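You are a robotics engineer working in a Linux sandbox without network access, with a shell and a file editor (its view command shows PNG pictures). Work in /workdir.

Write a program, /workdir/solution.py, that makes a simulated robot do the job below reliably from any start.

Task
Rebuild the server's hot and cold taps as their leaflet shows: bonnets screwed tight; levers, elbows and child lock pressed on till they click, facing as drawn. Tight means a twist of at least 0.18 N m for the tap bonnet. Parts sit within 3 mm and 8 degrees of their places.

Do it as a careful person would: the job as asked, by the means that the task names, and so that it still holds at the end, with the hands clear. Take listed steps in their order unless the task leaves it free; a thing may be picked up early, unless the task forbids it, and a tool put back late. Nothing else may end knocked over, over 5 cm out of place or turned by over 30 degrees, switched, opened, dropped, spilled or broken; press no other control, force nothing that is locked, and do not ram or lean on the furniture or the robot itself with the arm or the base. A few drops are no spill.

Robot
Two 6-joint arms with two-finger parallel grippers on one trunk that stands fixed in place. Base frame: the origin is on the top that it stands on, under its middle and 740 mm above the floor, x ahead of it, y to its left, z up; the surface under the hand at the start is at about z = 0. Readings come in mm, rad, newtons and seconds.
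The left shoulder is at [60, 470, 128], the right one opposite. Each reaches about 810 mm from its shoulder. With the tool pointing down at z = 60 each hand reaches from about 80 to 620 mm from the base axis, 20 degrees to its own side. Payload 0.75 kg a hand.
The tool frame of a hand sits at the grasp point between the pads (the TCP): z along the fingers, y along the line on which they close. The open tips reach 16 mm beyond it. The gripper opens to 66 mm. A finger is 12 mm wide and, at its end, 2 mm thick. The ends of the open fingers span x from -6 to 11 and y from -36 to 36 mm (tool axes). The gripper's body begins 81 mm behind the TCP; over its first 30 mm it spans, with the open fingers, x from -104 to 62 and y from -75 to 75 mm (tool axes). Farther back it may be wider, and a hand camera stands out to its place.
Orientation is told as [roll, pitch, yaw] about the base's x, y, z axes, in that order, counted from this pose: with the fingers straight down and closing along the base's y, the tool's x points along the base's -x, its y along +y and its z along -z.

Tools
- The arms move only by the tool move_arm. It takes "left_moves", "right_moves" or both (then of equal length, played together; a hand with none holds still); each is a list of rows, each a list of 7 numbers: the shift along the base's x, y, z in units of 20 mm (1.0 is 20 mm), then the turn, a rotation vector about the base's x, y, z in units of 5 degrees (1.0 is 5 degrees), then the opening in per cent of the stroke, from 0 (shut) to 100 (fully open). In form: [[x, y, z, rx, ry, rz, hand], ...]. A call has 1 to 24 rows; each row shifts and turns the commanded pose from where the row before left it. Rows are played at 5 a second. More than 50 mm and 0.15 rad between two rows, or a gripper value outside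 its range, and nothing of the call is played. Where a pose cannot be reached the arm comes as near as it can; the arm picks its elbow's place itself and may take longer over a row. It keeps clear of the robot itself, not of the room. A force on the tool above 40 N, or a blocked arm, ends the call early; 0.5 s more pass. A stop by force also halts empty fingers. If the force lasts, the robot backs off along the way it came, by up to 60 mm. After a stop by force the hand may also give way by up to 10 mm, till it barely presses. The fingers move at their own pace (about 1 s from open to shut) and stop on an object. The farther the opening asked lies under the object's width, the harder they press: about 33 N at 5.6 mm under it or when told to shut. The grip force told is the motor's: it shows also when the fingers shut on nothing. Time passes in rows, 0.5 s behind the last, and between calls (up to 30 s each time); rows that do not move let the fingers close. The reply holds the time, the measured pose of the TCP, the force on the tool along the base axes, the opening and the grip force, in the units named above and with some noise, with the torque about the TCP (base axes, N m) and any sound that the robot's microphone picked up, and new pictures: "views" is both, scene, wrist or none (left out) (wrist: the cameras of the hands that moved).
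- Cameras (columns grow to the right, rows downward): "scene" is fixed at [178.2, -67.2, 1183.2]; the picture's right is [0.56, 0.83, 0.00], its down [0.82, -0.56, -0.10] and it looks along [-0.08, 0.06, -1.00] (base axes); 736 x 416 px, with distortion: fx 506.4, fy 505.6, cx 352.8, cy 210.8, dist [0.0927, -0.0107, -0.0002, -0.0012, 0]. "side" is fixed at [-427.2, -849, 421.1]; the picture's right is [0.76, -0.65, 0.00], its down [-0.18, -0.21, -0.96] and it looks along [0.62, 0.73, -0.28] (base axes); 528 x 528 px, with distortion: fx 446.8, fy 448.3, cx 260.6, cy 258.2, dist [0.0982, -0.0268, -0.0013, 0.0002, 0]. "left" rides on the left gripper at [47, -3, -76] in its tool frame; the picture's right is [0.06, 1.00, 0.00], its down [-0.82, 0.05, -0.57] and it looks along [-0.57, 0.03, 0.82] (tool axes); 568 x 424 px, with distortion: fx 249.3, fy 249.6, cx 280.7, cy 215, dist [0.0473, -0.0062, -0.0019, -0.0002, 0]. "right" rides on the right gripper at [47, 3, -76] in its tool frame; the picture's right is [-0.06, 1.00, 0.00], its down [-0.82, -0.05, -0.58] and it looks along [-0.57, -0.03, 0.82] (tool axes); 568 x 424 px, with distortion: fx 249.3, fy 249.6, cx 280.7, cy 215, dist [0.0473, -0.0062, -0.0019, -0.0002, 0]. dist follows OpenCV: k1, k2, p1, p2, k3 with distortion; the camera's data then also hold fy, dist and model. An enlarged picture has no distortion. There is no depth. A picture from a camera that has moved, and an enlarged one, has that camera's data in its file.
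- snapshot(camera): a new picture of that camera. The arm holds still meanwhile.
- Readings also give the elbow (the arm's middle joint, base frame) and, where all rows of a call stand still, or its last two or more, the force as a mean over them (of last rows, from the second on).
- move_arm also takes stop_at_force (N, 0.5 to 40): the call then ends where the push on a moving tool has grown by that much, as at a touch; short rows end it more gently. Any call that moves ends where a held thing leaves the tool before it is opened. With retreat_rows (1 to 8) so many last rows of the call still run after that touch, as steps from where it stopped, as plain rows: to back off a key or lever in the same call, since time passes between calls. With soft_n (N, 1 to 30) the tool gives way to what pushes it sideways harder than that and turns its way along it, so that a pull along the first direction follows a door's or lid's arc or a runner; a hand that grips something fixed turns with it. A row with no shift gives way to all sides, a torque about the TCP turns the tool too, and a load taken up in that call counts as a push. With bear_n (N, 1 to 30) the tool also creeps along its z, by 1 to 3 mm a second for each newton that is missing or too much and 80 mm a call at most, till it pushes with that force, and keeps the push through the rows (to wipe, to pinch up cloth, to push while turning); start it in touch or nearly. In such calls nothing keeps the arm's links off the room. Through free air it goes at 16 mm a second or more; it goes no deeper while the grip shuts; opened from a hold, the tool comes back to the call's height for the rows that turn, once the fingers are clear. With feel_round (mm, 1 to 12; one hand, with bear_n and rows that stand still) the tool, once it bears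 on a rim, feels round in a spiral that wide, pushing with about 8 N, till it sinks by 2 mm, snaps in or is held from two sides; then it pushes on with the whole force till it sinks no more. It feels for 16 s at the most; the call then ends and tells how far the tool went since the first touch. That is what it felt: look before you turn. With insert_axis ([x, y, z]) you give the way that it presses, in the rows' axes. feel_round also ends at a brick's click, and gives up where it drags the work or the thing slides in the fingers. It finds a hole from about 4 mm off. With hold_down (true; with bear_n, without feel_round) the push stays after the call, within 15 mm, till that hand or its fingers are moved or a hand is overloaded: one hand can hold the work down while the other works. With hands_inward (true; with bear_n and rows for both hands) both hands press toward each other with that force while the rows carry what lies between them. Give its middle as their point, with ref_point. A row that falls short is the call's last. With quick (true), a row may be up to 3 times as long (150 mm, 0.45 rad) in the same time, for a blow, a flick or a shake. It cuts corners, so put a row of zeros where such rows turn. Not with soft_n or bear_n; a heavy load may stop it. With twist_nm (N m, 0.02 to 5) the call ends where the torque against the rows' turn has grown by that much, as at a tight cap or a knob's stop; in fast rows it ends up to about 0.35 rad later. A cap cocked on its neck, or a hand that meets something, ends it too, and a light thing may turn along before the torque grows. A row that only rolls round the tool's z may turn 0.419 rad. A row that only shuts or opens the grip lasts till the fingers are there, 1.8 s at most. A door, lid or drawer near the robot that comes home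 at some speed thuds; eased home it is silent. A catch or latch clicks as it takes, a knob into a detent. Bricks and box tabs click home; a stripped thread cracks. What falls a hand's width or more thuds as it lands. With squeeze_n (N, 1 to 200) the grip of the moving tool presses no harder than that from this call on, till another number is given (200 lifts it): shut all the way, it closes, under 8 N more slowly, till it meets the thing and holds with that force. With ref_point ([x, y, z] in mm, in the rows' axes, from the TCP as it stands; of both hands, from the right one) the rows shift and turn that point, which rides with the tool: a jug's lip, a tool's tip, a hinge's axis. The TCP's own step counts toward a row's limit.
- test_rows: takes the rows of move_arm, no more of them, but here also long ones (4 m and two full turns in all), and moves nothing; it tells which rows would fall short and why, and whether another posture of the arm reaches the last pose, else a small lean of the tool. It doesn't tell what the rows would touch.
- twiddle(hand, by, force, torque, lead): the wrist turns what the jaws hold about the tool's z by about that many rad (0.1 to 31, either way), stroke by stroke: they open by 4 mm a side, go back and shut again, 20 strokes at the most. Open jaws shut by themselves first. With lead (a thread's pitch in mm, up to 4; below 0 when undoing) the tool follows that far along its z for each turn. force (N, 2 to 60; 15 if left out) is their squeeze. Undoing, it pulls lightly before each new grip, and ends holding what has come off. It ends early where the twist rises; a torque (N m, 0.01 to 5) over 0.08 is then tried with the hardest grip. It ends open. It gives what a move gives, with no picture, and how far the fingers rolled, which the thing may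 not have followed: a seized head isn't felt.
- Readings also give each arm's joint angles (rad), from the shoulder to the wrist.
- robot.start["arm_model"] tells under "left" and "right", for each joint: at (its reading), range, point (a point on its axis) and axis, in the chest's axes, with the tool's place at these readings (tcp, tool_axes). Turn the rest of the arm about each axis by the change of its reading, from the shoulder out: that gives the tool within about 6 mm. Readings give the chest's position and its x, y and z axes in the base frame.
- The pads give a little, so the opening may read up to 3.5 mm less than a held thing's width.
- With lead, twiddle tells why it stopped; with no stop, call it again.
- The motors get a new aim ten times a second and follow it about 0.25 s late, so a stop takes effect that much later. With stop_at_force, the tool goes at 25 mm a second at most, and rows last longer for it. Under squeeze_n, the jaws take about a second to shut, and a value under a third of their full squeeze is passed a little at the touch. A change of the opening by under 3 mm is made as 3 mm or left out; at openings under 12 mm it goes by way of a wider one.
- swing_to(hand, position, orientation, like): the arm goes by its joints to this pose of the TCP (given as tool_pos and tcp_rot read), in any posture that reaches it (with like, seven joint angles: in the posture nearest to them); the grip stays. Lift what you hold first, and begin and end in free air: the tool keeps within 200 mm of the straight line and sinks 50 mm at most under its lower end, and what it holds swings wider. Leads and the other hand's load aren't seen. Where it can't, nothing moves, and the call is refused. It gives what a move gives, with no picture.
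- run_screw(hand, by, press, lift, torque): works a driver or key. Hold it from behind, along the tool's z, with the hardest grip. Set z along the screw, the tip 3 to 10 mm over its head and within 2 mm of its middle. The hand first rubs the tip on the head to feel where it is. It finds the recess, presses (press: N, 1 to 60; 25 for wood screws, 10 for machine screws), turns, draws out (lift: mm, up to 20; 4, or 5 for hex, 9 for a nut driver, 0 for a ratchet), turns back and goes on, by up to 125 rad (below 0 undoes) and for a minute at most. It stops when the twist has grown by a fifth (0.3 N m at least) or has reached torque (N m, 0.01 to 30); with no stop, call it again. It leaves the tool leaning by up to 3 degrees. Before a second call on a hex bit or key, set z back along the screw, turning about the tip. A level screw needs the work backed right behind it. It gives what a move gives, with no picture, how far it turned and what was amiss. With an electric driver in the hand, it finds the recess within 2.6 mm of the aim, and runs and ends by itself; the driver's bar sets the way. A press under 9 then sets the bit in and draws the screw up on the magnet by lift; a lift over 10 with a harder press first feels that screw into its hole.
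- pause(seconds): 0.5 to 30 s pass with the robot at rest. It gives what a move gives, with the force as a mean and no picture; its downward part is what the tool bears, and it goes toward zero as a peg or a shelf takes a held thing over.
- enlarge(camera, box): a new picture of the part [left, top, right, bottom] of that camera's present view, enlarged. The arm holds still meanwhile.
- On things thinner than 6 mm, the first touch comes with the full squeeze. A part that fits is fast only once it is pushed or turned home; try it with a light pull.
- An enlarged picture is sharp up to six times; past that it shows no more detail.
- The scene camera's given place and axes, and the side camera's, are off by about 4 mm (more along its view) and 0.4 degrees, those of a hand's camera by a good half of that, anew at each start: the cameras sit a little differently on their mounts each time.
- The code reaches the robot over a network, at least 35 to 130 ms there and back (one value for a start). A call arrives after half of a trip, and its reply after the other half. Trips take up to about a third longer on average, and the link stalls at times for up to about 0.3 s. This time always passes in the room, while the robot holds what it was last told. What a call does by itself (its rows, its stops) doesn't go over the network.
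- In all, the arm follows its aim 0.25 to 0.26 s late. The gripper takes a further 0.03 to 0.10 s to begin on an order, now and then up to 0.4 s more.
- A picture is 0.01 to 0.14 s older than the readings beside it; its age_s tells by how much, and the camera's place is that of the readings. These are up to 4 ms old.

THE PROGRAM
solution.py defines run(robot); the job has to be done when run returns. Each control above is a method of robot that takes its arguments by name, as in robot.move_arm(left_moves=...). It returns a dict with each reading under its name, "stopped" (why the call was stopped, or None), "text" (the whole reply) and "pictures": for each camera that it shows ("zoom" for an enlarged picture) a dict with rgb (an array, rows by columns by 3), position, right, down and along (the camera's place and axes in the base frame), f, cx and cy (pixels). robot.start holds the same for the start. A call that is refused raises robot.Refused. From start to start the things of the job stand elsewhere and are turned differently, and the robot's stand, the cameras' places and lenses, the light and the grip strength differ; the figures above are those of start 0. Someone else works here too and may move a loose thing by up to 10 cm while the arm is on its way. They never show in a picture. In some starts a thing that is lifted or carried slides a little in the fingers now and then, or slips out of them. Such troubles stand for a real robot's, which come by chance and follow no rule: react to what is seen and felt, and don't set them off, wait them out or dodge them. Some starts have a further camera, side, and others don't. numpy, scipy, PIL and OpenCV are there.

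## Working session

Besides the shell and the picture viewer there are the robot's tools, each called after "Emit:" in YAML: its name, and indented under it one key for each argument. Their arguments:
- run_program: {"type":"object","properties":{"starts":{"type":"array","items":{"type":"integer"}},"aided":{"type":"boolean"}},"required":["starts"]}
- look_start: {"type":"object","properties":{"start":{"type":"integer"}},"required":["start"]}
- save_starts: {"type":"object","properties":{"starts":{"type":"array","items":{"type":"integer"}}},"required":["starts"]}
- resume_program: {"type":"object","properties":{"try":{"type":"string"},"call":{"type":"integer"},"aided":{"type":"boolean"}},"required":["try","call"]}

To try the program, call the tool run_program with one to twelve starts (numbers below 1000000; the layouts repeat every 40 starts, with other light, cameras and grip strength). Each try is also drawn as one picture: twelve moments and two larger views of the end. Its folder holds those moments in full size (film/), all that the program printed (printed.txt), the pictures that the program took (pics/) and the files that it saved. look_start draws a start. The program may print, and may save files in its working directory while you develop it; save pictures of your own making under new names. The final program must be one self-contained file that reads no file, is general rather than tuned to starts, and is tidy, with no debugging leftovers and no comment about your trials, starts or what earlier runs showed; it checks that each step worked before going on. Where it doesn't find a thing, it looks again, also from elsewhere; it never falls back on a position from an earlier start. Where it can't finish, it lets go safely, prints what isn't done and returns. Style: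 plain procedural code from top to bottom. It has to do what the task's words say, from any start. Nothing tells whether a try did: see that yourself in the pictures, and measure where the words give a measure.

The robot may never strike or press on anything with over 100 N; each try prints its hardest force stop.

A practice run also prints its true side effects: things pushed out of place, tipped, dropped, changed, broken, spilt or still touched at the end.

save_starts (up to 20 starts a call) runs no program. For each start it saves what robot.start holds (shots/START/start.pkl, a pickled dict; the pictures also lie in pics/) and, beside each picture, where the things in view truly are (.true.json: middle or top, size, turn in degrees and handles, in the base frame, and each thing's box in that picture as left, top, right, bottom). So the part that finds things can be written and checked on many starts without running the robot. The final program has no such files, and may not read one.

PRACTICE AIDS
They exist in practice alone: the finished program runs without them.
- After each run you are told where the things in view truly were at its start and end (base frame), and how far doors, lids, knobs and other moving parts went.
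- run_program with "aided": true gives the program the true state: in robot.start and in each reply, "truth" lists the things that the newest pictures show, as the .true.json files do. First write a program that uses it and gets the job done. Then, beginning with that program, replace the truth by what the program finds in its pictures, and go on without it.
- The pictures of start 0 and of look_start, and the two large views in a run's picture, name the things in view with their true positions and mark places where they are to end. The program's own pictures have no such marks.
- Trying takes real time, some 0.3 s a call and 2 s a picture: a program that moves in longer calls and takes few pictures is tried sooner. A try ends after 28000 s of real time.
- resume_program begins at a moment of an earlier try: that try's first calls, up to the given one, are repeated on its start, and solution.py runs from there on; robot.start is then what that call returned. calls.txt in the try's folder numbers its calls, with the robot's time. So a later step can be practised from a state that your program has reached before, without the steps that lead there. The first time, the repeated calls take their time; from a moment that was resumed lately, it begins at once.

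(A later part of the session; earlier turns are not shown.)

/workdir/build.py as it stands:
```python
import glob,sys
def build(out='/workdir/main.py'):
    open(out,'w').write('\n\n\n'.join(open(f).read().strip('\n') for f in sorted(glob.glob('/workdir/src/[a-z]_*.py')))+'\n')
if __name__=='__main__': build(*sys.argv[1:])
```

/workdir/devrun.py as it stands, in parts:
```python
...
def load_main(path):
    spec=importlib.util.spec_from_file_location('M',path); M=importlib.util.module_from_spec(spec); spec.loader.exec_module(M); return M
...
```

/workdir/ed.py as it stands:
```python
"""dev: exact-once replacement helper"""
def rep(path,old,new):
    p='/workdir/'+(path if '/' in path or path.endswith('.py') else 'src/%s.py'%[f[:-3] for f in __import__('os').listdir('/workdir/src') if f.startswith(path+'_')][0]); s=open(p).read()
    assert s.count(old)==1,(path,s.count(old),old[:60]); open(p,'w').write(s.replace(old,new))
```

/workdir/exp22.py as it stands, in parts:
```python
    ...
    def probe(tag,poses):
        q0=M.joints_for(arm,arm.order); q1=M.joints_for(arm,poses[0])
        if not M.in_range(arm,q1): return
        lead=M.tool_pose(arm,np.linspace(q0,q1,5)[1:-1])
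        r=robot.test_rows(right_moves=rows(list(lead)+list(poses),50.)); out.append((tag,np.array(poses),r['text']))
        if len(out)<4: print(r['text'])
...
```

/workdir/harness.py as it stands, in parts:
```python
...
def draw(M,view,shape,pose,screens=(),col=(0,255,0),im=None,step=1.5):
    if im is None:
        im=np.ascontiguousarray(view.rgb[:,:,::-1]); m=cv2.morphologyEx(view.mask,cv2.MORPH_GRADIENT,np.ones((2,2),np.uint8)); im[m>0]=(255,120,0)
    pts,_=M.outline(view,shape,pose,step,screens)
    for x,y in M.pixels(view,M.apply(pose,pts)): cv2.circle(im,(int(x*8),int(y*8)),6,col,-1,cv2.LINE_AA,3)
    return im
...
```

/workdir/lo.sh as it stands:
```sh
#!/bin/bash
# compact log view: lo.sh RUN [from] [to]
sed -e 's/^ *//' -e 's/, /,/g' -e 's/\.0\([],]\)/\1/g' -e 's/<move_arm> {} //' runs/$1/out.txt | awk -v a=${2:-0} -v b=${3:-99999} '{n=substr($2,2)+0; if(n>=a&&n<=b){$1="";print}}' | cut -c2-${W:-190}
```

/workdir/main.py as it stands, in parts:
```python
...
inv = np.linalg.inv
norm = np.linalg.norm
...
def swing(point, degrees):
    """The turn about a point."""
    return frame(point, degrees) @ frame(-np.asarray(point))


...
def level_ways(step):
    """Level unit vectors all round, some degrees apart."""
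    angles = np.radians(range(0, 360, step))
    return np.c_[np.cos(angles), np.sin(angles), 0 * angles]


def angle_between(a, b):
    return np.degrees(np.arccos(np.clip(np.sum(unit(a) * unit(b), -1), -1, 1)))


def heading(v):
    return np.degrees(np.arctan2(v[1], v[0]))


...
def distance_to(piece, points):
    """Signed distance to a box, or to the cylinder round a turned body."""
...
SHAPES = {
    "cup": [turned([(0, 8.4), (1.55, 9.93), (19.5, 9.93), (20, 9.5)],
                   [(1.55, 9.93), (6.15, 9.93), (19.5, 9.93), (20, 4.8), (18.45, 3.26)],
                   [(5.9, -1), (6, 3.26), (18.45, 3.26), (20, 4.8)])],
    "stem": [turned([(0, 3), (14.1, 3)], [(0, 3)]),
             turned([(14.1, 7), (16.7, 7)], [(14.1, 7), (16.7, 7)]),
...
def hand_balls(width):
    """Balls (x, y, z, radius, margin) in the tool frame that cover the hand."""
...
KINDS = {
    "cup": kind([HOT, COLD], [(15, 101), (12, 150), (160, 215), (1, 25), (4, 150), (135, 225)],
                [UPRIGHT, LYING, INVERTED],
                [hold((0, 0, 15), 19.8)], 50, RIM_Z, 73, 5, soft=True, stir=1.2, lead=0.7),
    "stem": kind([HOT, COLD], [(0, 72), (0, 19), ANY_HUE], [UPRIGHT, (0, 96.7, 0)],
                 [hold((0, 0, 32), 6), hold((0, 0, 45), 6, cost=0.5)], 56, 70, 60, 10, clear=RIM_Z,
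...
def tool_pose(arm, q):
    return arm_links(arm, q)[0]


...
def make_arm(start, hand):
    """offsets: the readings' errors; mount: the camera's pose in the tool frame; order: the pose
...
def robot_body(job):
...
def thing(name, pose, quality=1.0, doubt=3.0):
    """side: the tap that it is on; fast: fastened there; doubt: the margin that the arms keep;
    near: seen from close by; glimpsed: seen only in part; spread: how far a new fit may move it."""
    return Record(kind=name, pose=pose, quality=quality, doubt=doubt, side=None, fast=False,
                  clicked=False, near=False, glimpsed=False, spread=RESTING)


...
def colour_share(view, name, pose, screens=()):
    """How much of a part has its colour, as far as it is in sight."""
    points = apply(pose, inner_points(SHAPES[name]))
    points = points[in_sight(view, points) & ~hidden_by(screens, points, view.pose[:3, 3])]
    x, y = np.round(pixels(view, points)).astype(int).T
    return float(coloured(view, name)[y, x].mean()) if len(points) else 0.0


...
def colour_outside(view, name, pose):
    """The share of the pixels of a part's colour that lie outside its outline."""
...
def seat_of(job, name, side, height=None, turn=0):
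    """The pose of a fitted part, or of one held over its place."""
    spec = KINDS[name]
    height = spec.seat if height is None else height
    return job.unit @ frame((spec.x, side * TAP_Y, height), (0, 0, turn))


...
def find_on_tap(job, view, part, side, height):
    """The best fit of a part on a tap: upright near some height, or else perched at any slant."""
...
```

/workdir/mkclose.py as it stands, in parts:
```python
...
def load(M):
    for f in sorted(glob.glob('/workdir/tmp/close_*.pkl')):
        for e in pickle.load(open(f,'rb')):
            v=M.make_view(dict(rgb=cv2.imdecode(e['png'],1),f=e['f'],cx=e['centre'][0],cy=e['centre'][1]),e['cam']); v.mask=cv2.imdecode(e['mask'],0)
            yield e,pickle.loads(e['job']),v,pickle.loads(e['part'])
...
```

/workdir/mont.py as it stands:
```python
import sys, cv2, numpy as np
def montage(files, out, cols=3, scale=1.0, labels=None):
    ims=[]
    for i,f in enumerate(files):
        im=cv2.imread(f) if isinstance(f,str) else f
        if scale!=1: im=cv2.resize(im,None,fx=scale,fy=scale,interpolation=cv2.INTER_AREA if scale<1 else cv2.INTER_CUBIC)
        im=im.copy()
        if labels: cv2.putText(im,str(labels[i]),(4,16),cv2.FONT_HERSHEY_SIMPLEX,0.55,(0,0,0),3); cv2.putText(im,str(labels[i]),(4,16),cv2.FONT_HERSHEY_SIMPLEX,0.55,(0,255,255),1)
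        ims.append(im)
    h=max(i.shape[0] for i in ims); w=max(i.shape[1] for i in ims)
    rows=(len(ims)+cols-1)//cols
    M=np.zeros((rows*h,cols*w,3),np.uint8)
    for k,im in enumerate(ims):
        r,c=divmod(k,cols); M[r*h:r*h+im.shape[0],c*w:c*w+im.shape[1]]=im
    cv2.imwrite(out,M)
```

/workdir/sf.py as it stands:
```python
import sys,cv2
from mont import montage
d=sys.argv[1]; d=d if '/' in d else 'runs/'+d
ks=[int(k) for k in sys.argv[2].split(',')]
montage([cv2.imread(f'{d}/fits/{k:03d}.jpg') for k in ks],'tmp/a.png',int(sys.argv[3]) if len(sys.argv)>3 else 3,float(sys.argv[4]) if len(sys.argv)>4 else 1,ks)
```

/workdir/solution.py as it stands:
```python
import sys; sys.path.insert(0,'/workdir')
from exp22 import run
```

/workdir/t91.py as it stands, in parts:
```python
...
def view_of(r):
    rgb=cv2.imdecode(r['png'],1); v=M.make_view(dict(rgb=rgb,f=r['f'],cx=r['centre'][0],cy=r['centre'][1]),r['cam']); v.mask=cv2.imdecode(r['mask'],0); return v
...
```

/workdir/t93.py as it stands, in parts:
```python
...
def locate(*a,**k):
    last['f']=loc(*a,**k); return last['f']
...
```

```bash
cd /workdir && cat > t96.py <<'E'
import sys,pickle,re,devrun,numpy as np,cv2
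from scipy.optimize import least_squares
M=devrun.load_main('main.py'); np.set_printoptions(precision=1,suppress=True,linewidth=200)
out,start=pickle.load(open('runs/062_start1069/probe.pkl','rb')); arm=M.make_arm(start,'right')
B,F=pickle.load(open('tmp/B.pkl','rb'))
job=M.Record(arms=[M.make_arm(start,'left'),arm],unit=None,things=[])
balls=M.hand_balls(33)
for tag in ('shoulder','mast'):
    P=np.array([b[1] for b in B if b[0][0]==tag]); T=[b[0] for b in B if b[0][0]==tag]
    c=np.einsum('nij,mj->nmi',P[:,:3,:3],balls[:,:3])+P[:,None,:3,3]
    g=np.array([M.distance_to(p,c)-balls[:,3]-balls[:,4] for p in M.robot_body(job)])
    m=g.min((0,2)); print(tag,len(P),np.percentile(m,[0,10,25,50,75,90,100]))
    for i in np.argsort(m)[::len(P)//22]:
        k,j=np.unravel_index(g[:,i].argmin(),g[:,i].shape); print('  %.0f'%m[i],'piece',k,'ball',balls[j,:3],'tcp',P[i,:3,3]-(arm.shoulder*[1,1,0] if tag=='shoulder' else 0),'lean %d side %d roll %d'%T[i][3:])
E
./py t96.py; grep -n "def turned" -A22 src/a_geometry.py; grep -n "def distance_to" -A22 src/a_geometry.py
```

```text
shoulder 191 [-23.   -5.4   5.2  19.8  32.2  40.4  53.7]
  -23 piece 7 ball [   0.    0. -195.] tcp [186.8  90.9  15. ] lean 39 side 16 roll -39
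  -14 piece 7 ball [ 17.   32.5 -45. ] tcp [ 53.7  56.5 110. ] lean -4 side 0 roll 8
  -7 piece 7 ball [  7.6 -17.7  14.6] tcp [ 54.3  39.8 170. ] lean -19 side -32 roll -91
  -3 piece 7 ball [   0.    0. -195.] tcp [203.7 126.   40. ] lean 43 side 18 roll -90
  1 piece 7 ball [-17.1  32.5 -45. ] tcp [ 89.   43.8 110. ] lean -16 side -28 roll 114
  3 piece 7 ball [ 12.  64. -90.] tcp [ 89.6 156.8  70. ] lean 19 side 0 roll 77
  5 piece 7 ball [  7.6 -17.7  14.6] tcp [ 11.8  97.3 110. ] lean -33 side -37 roll -53
  9 piece 7 ball [ -1.4 -19.4   8.5] tcp [ 30.7  91.  110. ] lean -33 side 32 roll -132
  11 piece 7 ball [  7.6 -17.7  14.6] tcp [ 99.3  31.  110. ] lean -42 side -28 roll -77
  14 piece 7 ball [   0.    0. -195.] tcp [229.  -62.5  40. ] lean 44 side -36 roll -100
  16 piece 7 ball [   0.    0. -195.] tcp [180.5  13.8  40. ] lean 22 side 0 roll 26
  19 piece 6 ball [  7.9 -22.2  -2. ] tcp [ 70.9 115.6  15. ] lean -12 side 0 roll -9
  20 piece 6 ball [-3.4 22.2 -2. ] tcp [ 32.9 144.   15. ] lean -20 side 0 roll 104
  22 piece 7 ball [-12. -64. -90.] tcp [-35.6 171.2  40. ] lean 1 side 0 roll -100
  24 piece 7 ball [ 51.   0. -82.] tcp [137.6  66.3  70. ] lean 4 side 0 roll 33
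  26 piece 6 ball [-0.3 17.7 14.6] tcp [ 82.2 117.   40. ] lean -36 side 0 roll 144
  27 piece 6 ball [ 12. -64. -90.] tcp [-30.  224.4  15. ] lean 31 side -35 roll -62
  30 piece 7 ball [-12.  64. -90.] tcp [173.   28.2  40. ] lean 0 side -28 roll 115
  32 piece 7 ball [   0.    0. -195.] tcp [187.3 -45.4  15. ] lean 15 side 0 roll 34
  34 piece 7 ball [ 51.   0. -82.] tcp [140.   97.5  70. ] lean 11 side 41 roll -39
  37 piece 7 ball [-12.  64. -90.] tcp [214.3 -10.2  15. ] lean 19 side 0 roll 104
  40 piece 7 ball [ 12.  64. -90.] tcp [139.   99.9  40. ] lean -7 side -28 roll 84
  44 piece 6 ball [ -0.3 -17.7  14.6] tcp [135.1  22.8  70. ] lean -33 side 0 roll -28
  49 piece 6 ball [-0.3 17.7 14.6] tcp [ 18.9 141.7  70. ] lean -38 side 0 roll 89
mast 85 [-27.5 -11.6  -7.8  -3.6  -0.    6.6  13.9]
  -28 piece 2 ball [   0.    0. -195.] tcp [  -3.3 -134.6   20. ] lean -28 side 0 roll 139
  -22 piece 2 ball [   0.    0. -195.] tcp [-102.5  -77.6  200. ] lean -8 side 0 roll 104
  -17 piece 2 ball [   0.    0. -195.] tcp [   4.  -113.6   60. ] lean -23 side 0 roll -53
  -11 piece 2 ball [   0.    0. -195.] tcp [-102.   -42.1  120. ] lean 5 side 0 roll -101
  -10 piece 2 ball [   0.    0. -195.] tcp [ -56.6 -123.2  200. ] lean -20 side 0 roll 84
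  -10 piece 1 ball [ 51.   0. -82.] tcp [ 75.6 -54.   20. ] lean -3 side 0 roll -102
  -8 piece 2 ball [ 12.  64. -90.] tcp [-75.5 -73.8 120. ] lean 12 side 0 roll -131
  -8 piece 2 ball [-12.  64. -90.] tcp [-79.5 -50.3 120. ] lean 24 side 0 roll -94
  -7 piece 2 ball [-12.  64. -90.] tcp [ -17.  -108.6  120. ] lean -8 side 0 roll -83
  -6 piece 2 ball [ -92.   -8. -110.] tcp [ -42.5 -110.6  200. ] lean -7 side 0 roll 26
  -6 piece 2 ball [-12.  64. -90.] tcp [ 19.5 -95.4  60. ] lean -14 side 0 roll -37
  -5 piece 0 ball [ -92.    8. -110.] tcp [  15.1 -187.6   20. ] lean -28 side 0 roll -21
  -5 piece 2 ball [-12.  64. -90.] tcp [ 15.4 -87.4 120. ] lean -15 side 0 roll -24
  -4 piece 2 ball [ -92.    8. -110.] tcp [-112.6  -50.9   20. ] lean -10 side 0 roll -120
  -4 piece 2 ball [ -92.   -8. -110.] tcp [ 20.7 -81.6  60. ] lean 17 side 0 roll 21
  -3 piece 2 ball [ -92.   -8. -110.] tcp [-45.8 -76.3 120. ] lean 22 side 0 roll 12
  -3 piece 2 ball [ 12.  64. -90.] tcp [-135.4  -49.   300. ] lean 33 side 0 roll -121
  -2 piece 2 ball [ -92.    8. -110.] tcp [-77.5 -75.5 120. ] lean 5 side 0 roll -66
  -1 piece 2 ball [ -92.    8. -110.] tcp [-112.9  -86.6   60. ] lean 13 side 0 roll -68
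  -1 piece 2 ball [-12.  64. -90.] tcp [-13.3 -62.  120. ] lean 19 side 0 roll -58
  -1 piece 2 ball [-12.  64. -90.] tcp [-72.3 -48.7 200. ] lean 30 side 0 roll -75
  -0 piece 2 ball [ -92.   -8. -110.] tcp [ -27.9 -117.4  120. ] lean 7 side 0 roll 0
  0 piece 2 ball [ -92.   -8. -110.] tcp [ -29.2 -159.5  120. ] lean -14 side 0 roll -12
  2 piece 1 ball [-12. -64. -90.] tcp [ 81.  -63.9  20. ] lean 14 side 0 roll 134
  3 piece 2 ball [ -92.   -8. -110.] tcp [ 82.  -97.8 120. ] lean -25 side 0 roll 84
  6 piece 2 ball [ -0.3 -17.7  14.6] tcp [ -2.4 -48.5 120. ] lean 36 side 0 roll 57
  8 piece 2 ball [ 17.   32.5 -45. ] tcp [-73.7 -68.3 300. ] lean 8 side 0 roll -135
  11 piece 2 ball [-11.7  29.2 -30. ] tcp [-93.1 -54.4 300. ] lean 32 side 0 roll -83
  14 piece 2 ball [ 7.6 17.7 14.6] tcp [ 15.9 -32.8 200. ] lean 34 side 0 roll -33
77:def turned(profile, rings=(), bore=(), at=np.eye(4)):
78-    """A body about z. Profile, visible rings and bore are lists of (height, radius)."""
79-    profile = np.array(profile, float)
80-    low, high, radius = profile[0, 0], profile[-1, 0], profile[:, 1].max()
81-    return Record(form="turned", at=at, profile=profile, rings=rings, bore=np.array(bore, float),
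82-                  middle=np.array([0, 0, (low + high) / 2]),
83-                  half=np.array([radius, radius, (high - low) / 2]))
84-
85-
86-def box(half, at, rounding=0.0):
87-    return Record(form="box", at=at, middle=np.zeros(3), half=np.array(half, float),
88-                  rounding=rounding)
89-
90-
91-def drawn(points):
92-    return Record(form="drawn", at=np.eye(4), points=np.array(points, float))
93-
94-
95-def placed(shape, pose):
96-    return [Record(**{**vars(piece), "at": pose @ piece.at}) for piece in shape]
97-
98-
99-def solid(shape):
159:def distance_to(piece, points):
160-    """Signed distance to a box, or to the cylinder round a turned body."""
161-    p = np.abs(apply(inv(piece.at), points) - piece.middle)
162-    if piece.form == "box":
163-        d = p - (piece.half - piece.rounding)
164-        return norm(np.maximum(d, 0), axis=-1) + np.minimum(d.max(-1), 0) - piece.rounding
165-    side, end = np.hypot(p[..., 0], p[..., 1]) - piece.half[0], p[..., 2] - piece.half[2]
166-    outside = np.hypot(np.maximum(side, 0), np.maximum(end, 0))
167-    return outside + np.minimum(np.maximum(side, end), 0)
168-
169-
170-def along_line(a, b, step):
171-    count = max(1, int(norm(b - a) / step))
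172-    share = (np.arange(count) + 0.5)[:, None] / count
173-    return a + (b - a) * share, np.tile(unit(b - a), (count, 1))
174-
175-
176-def edges_of(piece, eye, step):
177-    """Points and directions along the edges that a piece shows to an eye."""
178-    eye = apply(inv(piece.at), eye)
179-    found = [(np.zeros((0, 3)), np.zeros((0, 3)))]
180-    if piece.form == "drawn":
181-        found += [along_line(a, b, step) for a, b in zip(piece.points, piece.points[1:])]
```

```bash
cd /workdir && cat > t97.py <<'E'
import sys,pickle,re,devrun,numpy as np,cv2
from scipy.optimize import least_squares
M=devrun.load_main('main.py'); np.set_printoptions(precision=1,suppress=True,linewidth=200)
out,start=pickle.load(open('runs/062_start1069/probe.pkl','rb')); arm=M.make_arm(start,'right')
B,F=pickle.load(open('tmp/B.pkl','rb'))
P=np.array([b[1] for b in B if b[0][0]=='shoulder']); P[:,:3,3]-=arm.shoulder*[1,1,0]
S=pickle.load(open('tmp/self.pkl','rb')); E=[]
for o in S:
    a=M.Record(**o['arm']); p=M.tool_pose(a,o['q']); p[:3,3]-=a.shoulder*[1,1,0]
    if np.linalg.norm(p[:2,3])<300: E.append(p)
E=np.array(E)
def cyl(c,R,z0,H,rr):
    side=np.hypot(c[...,0],c[...,1])-(R-rr); end=c[...,2]-(H-rr)
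    return np.hypot(np.maximum(side,0),np.maximum(end,0))+np.minimum(np.maximum(side,end),0)-rr
balls=M.hand_balls(33)
def g1(x,P):
    c=np.einsum('nij,mj->nmi',P[:,:3,:3],balls[:,:3])+P[:,None,:3,3]
    return np.minimum(cyl(c,x[0],0,x[1],0),cyl(c,x[2],0,x[3],0)).__sub__(balls[:,3]+balls[:,4]).min(1)
def g2(x,P):
    c=np.einsum('nij,mj->nmi',P[:,:3,:3],balls[:,:3])+P[:,None,:3,3]
    return (cyl(c,x[0],0,x[1],x[2])-(balls[:,3]+balls[:,4])).min(1)
def g3(x,P):
    c=np.einsum('nij,mj->nmi',P[:,:3,:3],balls[:,:3])+P[:,None,:3,3]
    return (np.minimum(cyl(c,x[0],0,x[1],x[2]),cyl(c,x[3],0,x[4],x[5]))-(balls[:,3]+balls[:,4])).min(1)
for g,x0 in ((g1,[130,70,90,165]),(g2,[125,170,80]),(g3,[130,70,10,90,165,40])):
    r=least_squares(lambda x:g(x,P),x0,loss='soft_l1',f_scale=3,diff_step=0.02); print(r.x,np.percentile(g(r.x,P),[0,5,25,50,75,95,100]),'logged',np.percentile(g(r.x,E),[0,25,50,75,100]))
E
./py t97.py
```

```text
[120.5  84.2  69.2 148.7] [-26.5 -13.1  -6.6   0.4   4.3   9.3  13.3] logged [-9.9 -2.1  1.8  4.6 11.2]
[122.5 103.8  55.6] [-28.5 -11.9  -4.8  -0.2   5.9  17.1  50.8] logged [-5.5  4.   8.1 11.1 20. ]
[122.8  70.3 -52.7  75.9 163.5  55.3] [-28.7 -12.7  -4.7   0.    4.3   8.5  16.3] logged [-8.1  0.1  9.9 16.8 18.7]
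```

```bash
cd /workdir && ./py sf.py 061_start1068 123,124,125,126,127 3 0.8 && grep -h "INSPECT .* lever\|INSPECT elbow" runs/05[3-9]*/out.txt runs/06*/out.txt | sed 's/.*INSPECT //' | awk '{print}' | grep -o "^[a-z]* \(lever\)\?\|q[0-9.]* col\|turn[-0-9]*\|yaw[-0-9]* tilt[0-9]*$" | paste - - - - | awk '{print $NF, $1}' | sort | uniq -c | sort -k3,3 -k2,2V | head -60
```

```text
     44 tilt0 blue
     59 tilt6 blue
    224 tilt0 elbow
      1 tilt15 elbow
      2 tilt90 elbow
     51 tilt0 red
     63 tilt6 red
      1 tilt14 red
      1 tilt15 red
      1 tilt17 red
```

View /workdir/tmp/a.png

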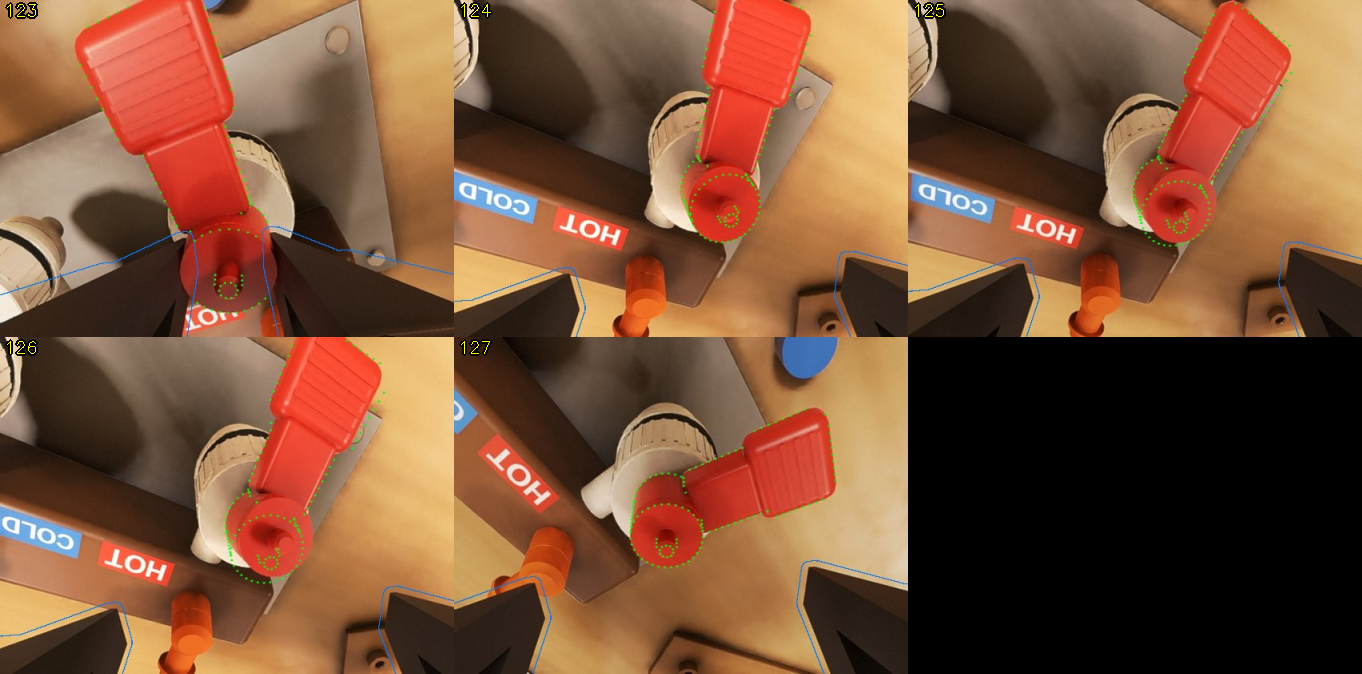

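```bash
cd /workdir && cat mkinsp.py; cat gv.py; cat mkat.py; ls -la tmp/*.pkl | awk '{print $5,$9}' | head -30; grep -h "INSPECT .* lever" runs/05[3-9]*/out.txt runs/06*/out.txt | grep -o " q[0-9.]* col" | sort | uniq -c | tr '\n' ' '
```

```text
"""dev: dataset of inspection views"""
import sys,glob,re,pickle,os,numpy as np,harness as H,main as M
out=[]
for d in sorted(sum([glob.glob('runs/%s*'%p) for p in sys.argv[2:]],[])):
    if not os.path.exists(d+'/ck_cup.pkl'): continue
    want={}; step=None
    for l in open(d+'/out.txt'):
        m=re.search(r'STEP (.*) cpu',l)
        if m: step=m.group(1)
        m=re.search(r'#(\d+) +INSPECT (.*?) (-?1) (\w+) .*?(TRUE.*)?$',l)
        if m: want[int(m.group(1))]=(step,m.group(2),int(m.group(3)),m.group(5))
    last=None
    for n,(name,kw,r) in enumerate(H.read_calls(d)):
        if isinstance(r,str): continue
        if n in want and name in('enlarge','snapshot'):
            step,kind,side,tr=want[n]
            job,_=pickle.load(open(d+'/ck_%s.pkl'%step.replace(' ',''),'rb')); job.reply=None
            for a in job.arms: a.lens.responses={}; a.lens.rgb=a.lens.lab=a.lens.mask=None
            job.scene=None
            out.append(dict(run=d[5:],n=n,kind=kind,side=side,true=tr,job=job,read=H.strip(last),pic=r,hand=kw['camera']))
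        if name not in('enlarge','snapshot'): last=r
pickle.dump(out,open(sys.argv[1],'wb')); print(len(out))
"""dev: the hand view of call n of a run, for a job state"""
import sys,pickle,glob,re,harness as H,main as M,devrun
def job_of(path,name='cup'):
    job,n=pickle.load(open('/workdir/runs/'+path+'.pkl','rb'))[:2]; devrun.upgrade(M,job,name); return job
def first_call(run):
    l=open('/workdir/runs/%s/solution.py'%run).read(); m=re.search(r"\('(\w+)','([\w ]+)'(?:,(\d+))?\)",l)
    if not m: return 0
    return int(m.group(3)) if m.group(3) else pickle.load(open('/workdir/runs/%s/ck_%s.pkl'%(m.group(1),m.group(2).replace(' ','')),'rb'))[1]
def view_of(job,run,n):
    for i,(name,kw,r) in enumerate(H.read_calls('/workdir/runs/'+run),first_call(run)):
        if isinstance(r,str): continue
        if name not in('enlarge','snapshot'): M.take_readings(job,r)
        if r.get('truth'): H.STATE['truth']=r['truth']
        if i==n:
            r=H.unpng(r)
            class R:
                def snapshot(s,**k): return dict(pictures={kw['camera']:list(r['pictures'].values())[0]})
            job.robot=R()
            if kw['camera']=='scene': return M.scene_view(job)
            return M.hand_view(job,job.arms[kw['camera']=='right'])
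"""dev: replay a run offline; store the job as it is before the calls after N1,N2..., and all hand views"""
import sys,pickle,harness as H,devrun
run,Ns=sys.argv[1],sorted(map(int,sys.argv[2:])); d='/workdir/runs/'+run; M=devrun.load_main(d+'/main_used.py')
rb=H.Replay(d,open('/dev/null','w')); H.STATE['n']=0; box={}; tr=M.take_readings; hv=M.hand_view
def t(job,r): box['job']=job; return tr(job,r)
M.take_readings=t
def dump(name,*more):
    job=box['job']; r=job.robot; job.robot=None; pickle.dump((job,H.STATE['n'],*more),open(d+'/%s_%d.pkl'%(name,H.STATE['n']),'wb')); job.robot=r
def h(job,arm,*a):
    v=hv(job,arm,*a)
    if H.STATE['n'] in Ns: dump('view',v,arm.hand)
    return v
M.hand_view=h
class R:
    start=rb.start; Refused=rb.Refused
    def __getattr__(s,name):
        if H.STATE['n'] in Ns: dump('at')
        if H.STATE['n']>=Ns[-1]: print('done',run); sys.exit()
        return getattr(rb,name)
M.run(R())
797912 tmp/B.pkl
3309132 tmp/close_042_start1004.pkl
3882580 tmp/close_042_start1005.pkl
2041638 tmp/close_042_start1008.pkl
2629391 tmp/close_042_start1010.pkl
2718053 tmp/close_042_start1014.pkl
4098152 tmp/close_042_start1016.pkl
267060 tmp/close_042_start1017.pkl
1576321 tmp/close_042_start1022.pkl
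3105315 tmp/close_043_start1009.pkl
2769083 tmp/close_043_start1011.pkl
3301474 tmp/close_043_start1013.pkl
2430732 tmp/close_043_start1015.pkl
1987732 tmp/close_043_start1016.pkl
1464368 tmp/close_043_start1017.pkl
2473594 tmp/close_043_start1018.pkl
2745713 tmp/close_043_start1019.pkl
2512797 tmp/close_043_start1020.pkl
5423902 tmp/close_043_start1022.pkl
3513668 tmp/close_043_start1026.pkl
3179593 tmp/close_043_start1039.pkl
566755045 tmp/fing.pkl
14004 tmp/fix.pkl
6602 tmp/fixposes.pkl
828693 tmp/fol_045_start1024.pkl
754386 tmp/fol_045_start1027.pkl
1169545 tmp/fol_045_start1028.pkl
951196 tmp/fol_045_start1033.pkl
716364 tmp/fol_045_start1036.pkl
5 tmp/fp0.pkl
      3  q0.70 col       1  q0.74 col       1  q0.79 col       1  q0.80 col       2  q0.81 col       5  q0.82 col       6  q0.83 col       7  q0.84 col      14  q0.85 col      18  q0.86 col      19  q0.87 col      23  q0.88 col      28  q0.89 col      21  q0.90 col      28  q0.91 col      22  q0.92 col      13  q0.93 col       6  q0.94 col       1  q0.95 col       1  q1.00 col 
```

```bash
cd /workdir && cat insp.py; ./py mkinsp.py tmp/insp61.pkl 061 057 055; grep -h "INSPECT elbow" runs/05[3-9]*/out.txt runs/06*/out.txt | grep -o " q[0-9.]* col" | sort | uniq -c | tr '\n' ' '; grep -H "INSPECT elbow.*tilt15$" runs/05[3-9]*/out.txt runs/06*/out.txt | cut -c1-220
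```

```text
import pickle,copy,numpy as np,harness as H,main as M
def view_of(e):
    job=copy.deepcopy(e['job']); M.take_readings(job,e['read']); arm=job.arms[M.HANDS.index(e['hand'])]
    r=H.unpng(copy.deepcopy(e['pic']))
    class R:
        def enlarge(s,**k): return r
        def snapshot(s,**k): return r
    job.robot=R(); tp=M.take_picture; M.take_picture=lambda *a:list(r['pictures'].values())[0]
    v=M.hand_view(job,arm); M.take_picture=tp
    return job,v
1089
      3  q0.74 col       2  q0.75 col       3  q0.76 col      13  q0.77 col      10  q0.78 col      15  q0.79 col      21  q0.80 col      27  q0.81 col      28  q0.82 col      32  q0.83 col      23  q0.84 col      14  q0.85 col      13  q0.86 col       6  q0.87 col       8  q0.88 col       6  q0.89 col       3  q1.00 col runs/057_start1058/out.txt:1368.6 #868   INSPECT elbow -1 True q0.81 col0.98 [-0.8, 0.2, 6.1] tilt15 turn-7 us q0.71 [-0.0, -0.1, -0.5] pic128 TRUE [417, 41] z[62, 100] yaw-97 tilt15
```

```bash
cd /workdir && cat > tmp/e.py <<'E'
from ed import rep
rep('k','''        found = other if other.quality > found.quality + 0.05 else found
    if colour_share(view, part.kind, found.pose, screens) > 0.6 and (
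            colour_outside(view, part.kind, found.pose) < 0.1):
        found.quality = max(found.quality, 0.7)
''','''        found = other if other.quality > found.quality + 0.05 else found
    if not spec.round and found.quality < 0.75:
        turn = heading((inv(job.unit) @ found.pose)[:3, 0])
        poses = [seat_of(job, part.kind, side, height, turn + more) @ swing((0, 0, 5), 14 * axis)
                 for more in (-10, 0, 10) for axis in level_ways(30)]
        other = locate(view, shape, poses, 2, 0.6, (1.5, 1.5, 2, 8, 8, 8), screens, keep=6)
        found = other if other.quality > found.quality + 0.08 else found
    if spec.round and colour_share(view, part.kind, found.pose, screens) > 0.6 and (
            colour_outside(view, part.kind, found.pose) < 0.1):
        found.quality = max(found.quality, 0.7)
''')
E
./py tmp/e.py && python build.py && cat > t98.py <<'E'
import pickle,sys,numpy as np,harness as H,main as M,insp,re
from mont import montage
D=pickle.load(open('tmp/insp61.pkl','rb')); ims=[]; ks=[]
for e in D:
    if e['run']=='061_start1068' and 'lever' in e['kind'] and e['n']<881 or (e['run'],e['n'])==('057_start1058',868):
        job,v=insp.view_of(e); part=M.thing(e['kind'],M.seat_of(job,e['kind'],e['side']))
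        f=M.find_on_tap(job,v,part,e['side'],M.KINDS[e['kind']].seat+1); o=np.linalg.inv(M.seat_of(job,e['kind'],e['side']))@f.pose
        print(e['n'],'q%.2f'%f.quality,o[:3,3],'tilt%d turn%d'%(M.angle_between(o[:3,2],[0,0,1]),M.heading(o[:3,0])),o[:3,2],e['true'])
        ims.append(H.draw(M,v,M.SHAPES[e['kind']],f.pose)); ks.append(e['n'])
montage(ims,'tmp/a.png',3,0.7,ks)
E
./py t98.py
```

```text
868 q0.81 [-0.67  0.1   5.89] tilt15 turn-7 [0.27 0.02 0.96] TRUE [417, 41] z[62, 100] yaw-97 tilt15
830 q0.87 [-0.9   1.28  3.25] tilt14 turn7 [-0.24 -0.05  0.97] TRUE [319, -14] z[86, 127] yaw-82 tilt14
844 q0.88 [-0.96  0.2   3.3 ] tilt14 turn-7 [-0.25  0.05  0.97] TRUE [318, -9] z[85, 127] yaw-98 tilt15
859 q0.89 [-0.81  0.68  4.26] tilt17 turn-3 [-0.3   0.03  0.95] TRUE [318, -10] z[84, 128] yaw-94 tilt17
877 q0.86 [-0.25  0.13 -0.93] tilt0 turn-12 [-0.   -0.01  1.  ] TRUE [322, -8] z[95, 121] yaw-102 tilt0
880 q0.87 [-0.21  0.2  -0.99] tilt0 turn-12 [-0.   -0.01  1.  ] TRUE [322, -8] z[95, 121] yaw-102 tilt0
```

```bash
cd /workdir && grep -n "stem\[384,149\|stem\[261" runs/061_start1079/out.txt | head -3; W=200 ./lo.sh 061_start1079 165 260 | grep "look\|grip" ; ./py sf.py 061_start1079 24,25,26,32,33,38 3 0.8; cat mkscans.py t89.py; ls -la tmp/sc*; df -h . | tail -1
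```

```text
49: 390.0 #226  closer stem[261, -74, 26] q0.50 -> ['stem[354, -255, 34] q0.50'] pic30
51: 441.1 #249 SEARCHED ['stem'] missing [] ['stem[261, -68, 26] q0.70n']
52: 441.1 #249 == stem[261, -68, 26] q0.70n side -1 right cost 0.1 0.0 sort [0, 0, 0] q [1.1, 0.4, 1.6, 0.0, 1.1, 0.0]
#173 look True q0.47 col0.94 d [0.3,1.3,0] pic24
#175 look True q0.44 col0.92 d [0.1,0.6,-0] pic25
#180 grip w0.0 f21.2 miss [0.9,1]
#252 look True q0.34 col1.00 d [1,-1.5,0] pic32
#254 look False q0.30 col0.99 d [0,0,0] pic33
"""dev: replay the first search of a run; store every scan's job and view"""
import sys,pickle,harness as H,devrun,numpy as np,cv2,zlib
for run in sys.argv[1:]:
    d='/workdir/runs/'+run; M=devrun.load_main(d+'/main_used.py'); rb=H.Replay(d,open('/dev/null','w')); H.STATE['n']=0
    sc=M.scan; store=[]
    def scan(job,view,*a):
        r=job.robot; job.robot=None; v=dict(vars(view)); v['lab']=None; v['responses']={}
        store.append(zlib.compress(pickle.dumps((job,H.STATE['n'],v)),1)); job.robot=r
        return sc(job,view,*a)
    M.scan=scan
    def stop(job): raise KeyboardInterrupt
    M.assemble=stop
    try: M.run(rb)
    except BaseException as e: pass
    pickle.dump(store,open(d+'/scans.pkl','wb')); print(run,len(store),flush=True)
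"""dev: glimpses and false confirmations in stored scans"""
import sys,pickle,zlib,main as M,numpy as np,harness as H,cv2,json,glob,time
from devrun import NAMES
def scans(run):
    for s in pickle.load(open('runs/%s/scans.pkl'%run,'rb')):
        job,n,v=pickle.loads(zlib.decompress(s)); view=M.Record(**v)
        view.lab=cv2.cvtColor(cv2.GaussianBlur(view.rgb.astype(np.float32)/255,(0,0),0.8),cv2.COLOR_RGB2Lab)
        for t in job.things: t.glimpsed=False
        yield job,n,view
def truths(run):
    T=[]
    for name,kw,r in H.read_calls('runs/'+run):
        if not isinstance(r,str): T+=r.get('truth') or []
        if len(T)>600: break
    return T
def nearest(T,part):
    pl=M.place_of(part); return min([np.linalg.norm(np.array(t['centre'])[:2]-pl[:2]) for t in T if NAMES[part.kind] in t['name']]+[999])
if __name__=='__main__':
  for run in sys.argv[1:]:
    T=truths(run); out=[]
    for job,n,view in scans(run):
        job.things=[t for t in job.things if t.kind not in M.KINDS]; job.found_empty=[]
        M.scan(job,view,list(M.KINDS))
        out+=['#%d %s%s %.2f%s'%(n,p.kind,M.apply(M.inv(job.unit),M.place_of(p))[:2].round().astype(int).tolist(),p.quality,' TRUE' if nearest(T,p)<10 else '') for p in job.things if p.glimpsed]
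    print(run,out,flush=True)
-rw-r--r-- 1 agent agent     41353 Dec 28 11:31 tmp/scan_102.jpg
-rw-r--r-- 1 agent agent  28335122 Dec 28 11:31 tmp/scan_102.pkl
-rw-r--r-- 1 agent agent     38581 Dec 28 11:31 tmp/scan_105.jpg
-rw-r--r-- 1 agent agent  28335126 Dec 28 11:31 tmp/scan_105.pkl
-rw-r--r-- 1 agent agent     48224 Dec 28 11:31 tmp/scan_107.jpg
-rw-r--r-- 1 agent agent  28334980 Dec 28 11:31 tmp/scan_107.pkl
-rw-r--r-- 1 agent agent     54896 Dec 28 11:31 tmp/scan_111.jpg
-rw-r--r-- 1 agent agent  28335125 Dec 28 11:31 tmp/scan_111.pkl
-rw-r--r-- 1 agent agent     81706 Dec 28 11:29 tmp/scan_28.jpg
-rw-r--r-- 1 agent agent  29403875 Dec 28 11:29 tmp/scan_28.pkl
-rw-r--r-- 1 agent agent     71359 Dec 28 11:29 tmp/scan_29.jpg
-rw-r--r-- 1 agent agent  29403875 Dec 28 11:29 tmp/scan_29.pkl
-rw-r--r-- 1 agent agent     56879 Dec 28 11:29 tmp/scan_30.jpg
-rw-r--r-- 1 agent agent  29403875 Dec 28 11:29 tmp/scan_30.pkl
-rw-r--r-- 1 agent agent     78514 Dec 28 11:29 tmp/scan_31.jpg
-rw-r--r-- 1 agent agent  29404897 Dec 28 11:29 tmp/scan_31.pkl
-rw-r--r-- 1 agent agent     70850 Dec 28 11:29 tmp/scan_32.jpg
-rw-r--r-- 1 agent agent  29405387 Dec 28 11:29 tmp/scan_32.pkl
-rw-r--r-- 1 agent agent     53425 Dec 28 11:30 tmp/scan_33.jpg
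-rw-r--r-- 1 agent agent  29405387 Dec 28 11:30 tmp/scan_33.pkl
-rw-r--r-- 1 agent agent     90857 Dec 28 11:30 tmp/scan_34.jpg
-rw-r--r-- 1 agent agent  29405387 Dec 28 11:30 tmp/scan_34.pkl
-rw-r--r-- 1 agent agent     86587 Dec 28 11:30 tmp/scan_35.jpg
-rw-r--r-- 1 agent agent  29405387 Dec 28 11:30 tmp/scan_35.pkl
-rw-r--r-- 1 agent agent     67774 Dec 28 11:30 tmp/scan_36.jpg
-rw-r--r-- 1 agent agent  29405637 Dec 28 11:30 tmp/scan_36.pkl
-rw-r--r-- 1 agent agent     80895 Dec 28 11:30 tmp/scan_37.jpg
-rw-r--r-- 1 agent agent  29405637 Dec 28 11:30 tmp/scan_37.pkl
-rw-r--r-- 1 agent agent     52158 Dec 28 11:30 tmp/scan_38.jpg
-rw-r--r-- 1 agent agent  29405637 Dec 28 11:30 tmp/scan_38.pkl
-rw-r--r-- 1 agent agent     52147 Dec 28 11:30 tmp/scan_40.jpg
-rw-r--r-- 1 agent agent  28332883 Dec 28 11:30 tmp/scan_40.pkl
-rw-r--r-- 1 agent agent     47104 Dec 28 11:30 tmp/scan_43.jpg
-rw-r--r-- 1 agent agent  27789132 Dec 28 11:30 tmp/scan_43.pkl
-rw-r--r-- 1 agent agent     54040 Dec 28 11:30 tmp/scan_46.jpg
-rw-r--r-- 1 agent agent  27926510 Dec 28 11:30 tmp/scan_46.pkl
-rw-r--r-- 1 agent agent     65127 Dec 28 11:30 tmp/scan_48.jpg
-rw-r--r-- 1 agent agent  28187794 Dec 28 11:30 tmp/scan_48.pkl
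-rw-r--r-- 1 agent agent     62426 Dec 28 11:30 tmp/scan_50.jpg
-rw-r--r-- 1 agent agent  27818757 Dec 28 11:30 tmp/scan_50.pkl
-rw-r--r-- 1 agent agent     59791 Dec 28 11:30 tmp/scan_52.jpg
-rw-r--r-- 1 agent agent  27905461 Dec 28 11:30 tmp/scan_52.pkl
-rw-r--r-- 1 agent agent     39748 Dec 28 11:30 tmp/scan_56.jpg
-rw-r--r-- 1 agent agent  27839779 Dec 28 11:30 tmp/scan_56.pkl
-rw-r--r-- 1 agent agent     42733 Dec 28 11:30 tmp/scan_59.jpg
-rw-r--r-- 1 agent agent  27846070 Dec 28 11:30 tmp/scan_59.pkl
-rw-r--r-- 1 agent agent     55202 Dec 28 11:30 tmp/scan_61.jpg
-rw-r--r-- 1 agent agent  28333185 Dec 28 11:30 tmp/scan_61.pkl
-rw-r--r-- 1 agent agent     53850 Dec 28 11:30 tmp/scan_63.jpg
-rw-r--r-- 1 agent agent  27789378 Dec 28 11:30 tmp/scan_63.pkl
-rw-r--r-- 1 agent agent     37200 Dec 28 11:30 tmp/scan_66.jpg
-rw-r--r-- 1 agent agent  27675318 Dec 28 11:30 tmp/scan_66.pkl
-rw-r--r-- 1 agent agent     48346 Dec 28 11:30 tmp/scan_68.jpg
-rw-r--r-- 1 agent agent  28188760 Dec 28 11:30 tmp/scan_68.pkl
-rw-r--r-- 1 agent agent     59726 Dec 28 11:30 tmp/scan_71.jpg
-rw-r--r-- 1 agent agent  27876661 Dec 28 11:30 tmp/scan_71.pkl
-rw-r--r-- 1 agent agent     46285 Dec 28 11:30 tmp/scan_75.jpg
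-rw-r--r-- 1 agent agent  28334147 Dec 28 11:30 tmp/scan_75.pkl
-rw-r--r-- 1 agent agent     47958 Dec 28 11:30 tmp/scan_78.jpg
-rw-r--r-- 1 agent agent  27761096 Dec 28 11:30 tmp/scan_78.pkl
-rw-r--r-- 1 agent agent     48879 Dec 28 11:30 tmp/scan_82.jpg
-rw-r--r-- 1 agent agent  27676275 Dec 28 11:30 tmp/scan_82.pkl
-rw-r--r-- 1 agent agent     60741 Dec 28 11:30 tmp/scan_85.jpg
-rw-r--r-- 1 agent agent  28211159 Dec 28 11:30 tmp/scan_85.pkl
-rw-r--r-- 1 agent agent     44523 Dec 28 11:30 tmp/scan_88.jpg
-rw-r--r-- 1 agent agent  28334881 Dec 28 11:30 tmp/scan_88.pkl
-rw-r--r-- 1 agent agent     45885 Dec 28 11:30 tmp/scan_90.jpg
-rw-r--r-- 1 agent agent  28334882 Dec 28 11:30 tmp/scan_90.pkl
-rw-r--r-- 1 agent agent     42035 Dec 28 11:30 tmp/scan_94.jpg
-rw-r--r-- 1 agent agent  28068495 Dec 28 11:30 tmp/scan_94.pkl
-rw-r--r-- 1 agent agent     51799 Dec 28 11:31 tmp/scan_96.jpg
-rw-r--r-- 1 agent agent  28335127 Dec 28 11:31 tmp/scan_96.pkl
-rw-r--r-- 1 agent agent     56370 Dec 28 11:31 tmp/scan_98.jpg
-rw-r--r-- 1 agent agent  28335122 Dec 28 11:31 tmp/scan_98.pkl
-rw-r--r-- 1 agent agent  55358088 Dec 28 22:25 tmp/scans.pkl
-rw-r--r-- 1 agent agent 358513393 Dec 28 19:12 tmp/scans1044.pkl
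/dev/vda        252G   44G   39G  54% /
```

View /workdir/tmp/a.png

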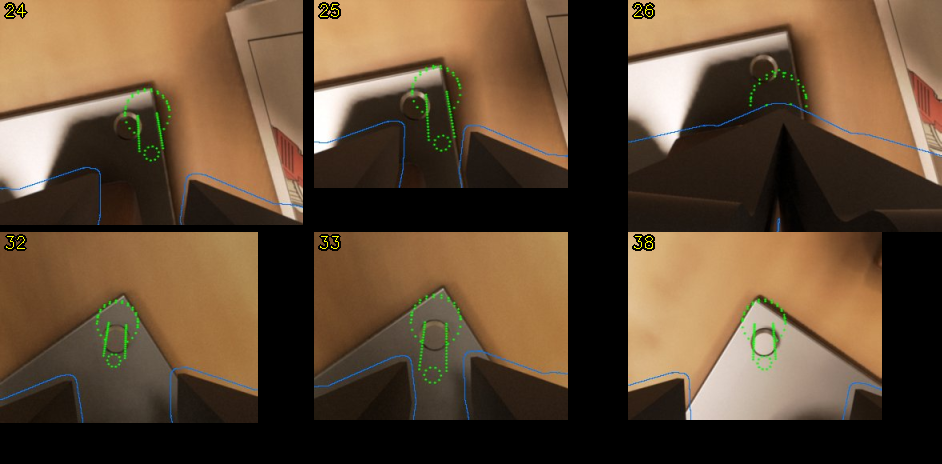

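```bash
cd /workdir && rm -f tmp/scan_*.pkl tmp/scan_*.jpg tmp/fing.pkl; ls runs/*/scans.pkl | tr '\n' ' '; (./py mkscans.py 061_start1067 061_start1070 061_start1071 061_start1072 061_start1073 061_start1075 > tmp/o1.txt 2>&1 &); ./py mkscans.py 061_start1079 061_start1065 061_start1068 061_start1069 061_start1074 061_start1076; sleep 20; cat tmp/o1.txt
```

```text
runs/055_start1028/scans.pkl runs/055_start1036/scans.pkl runs/055_start1038/scans.pkl runs/055_start1041/scans.pkl runs/055_start1043/scans.pkl runs/055_start1044/scans.pkl runs/055_start1045/scans.pkl runs/055_start1048/scans.pkl runs/055_start1049/scans.pkl runs/055_start1050/scans.pkl runs/055_start1051/scans.pkl runs/055_start1053/scans.pkl 061_start1079 25
061_start1065 16
061_start1068 16
061_start1069 16
061_start1074 14
061_start1076 16
061_start1067 15
061_start1070 16
061_start1071 14
061_start1072 13
061_start1073 13
```

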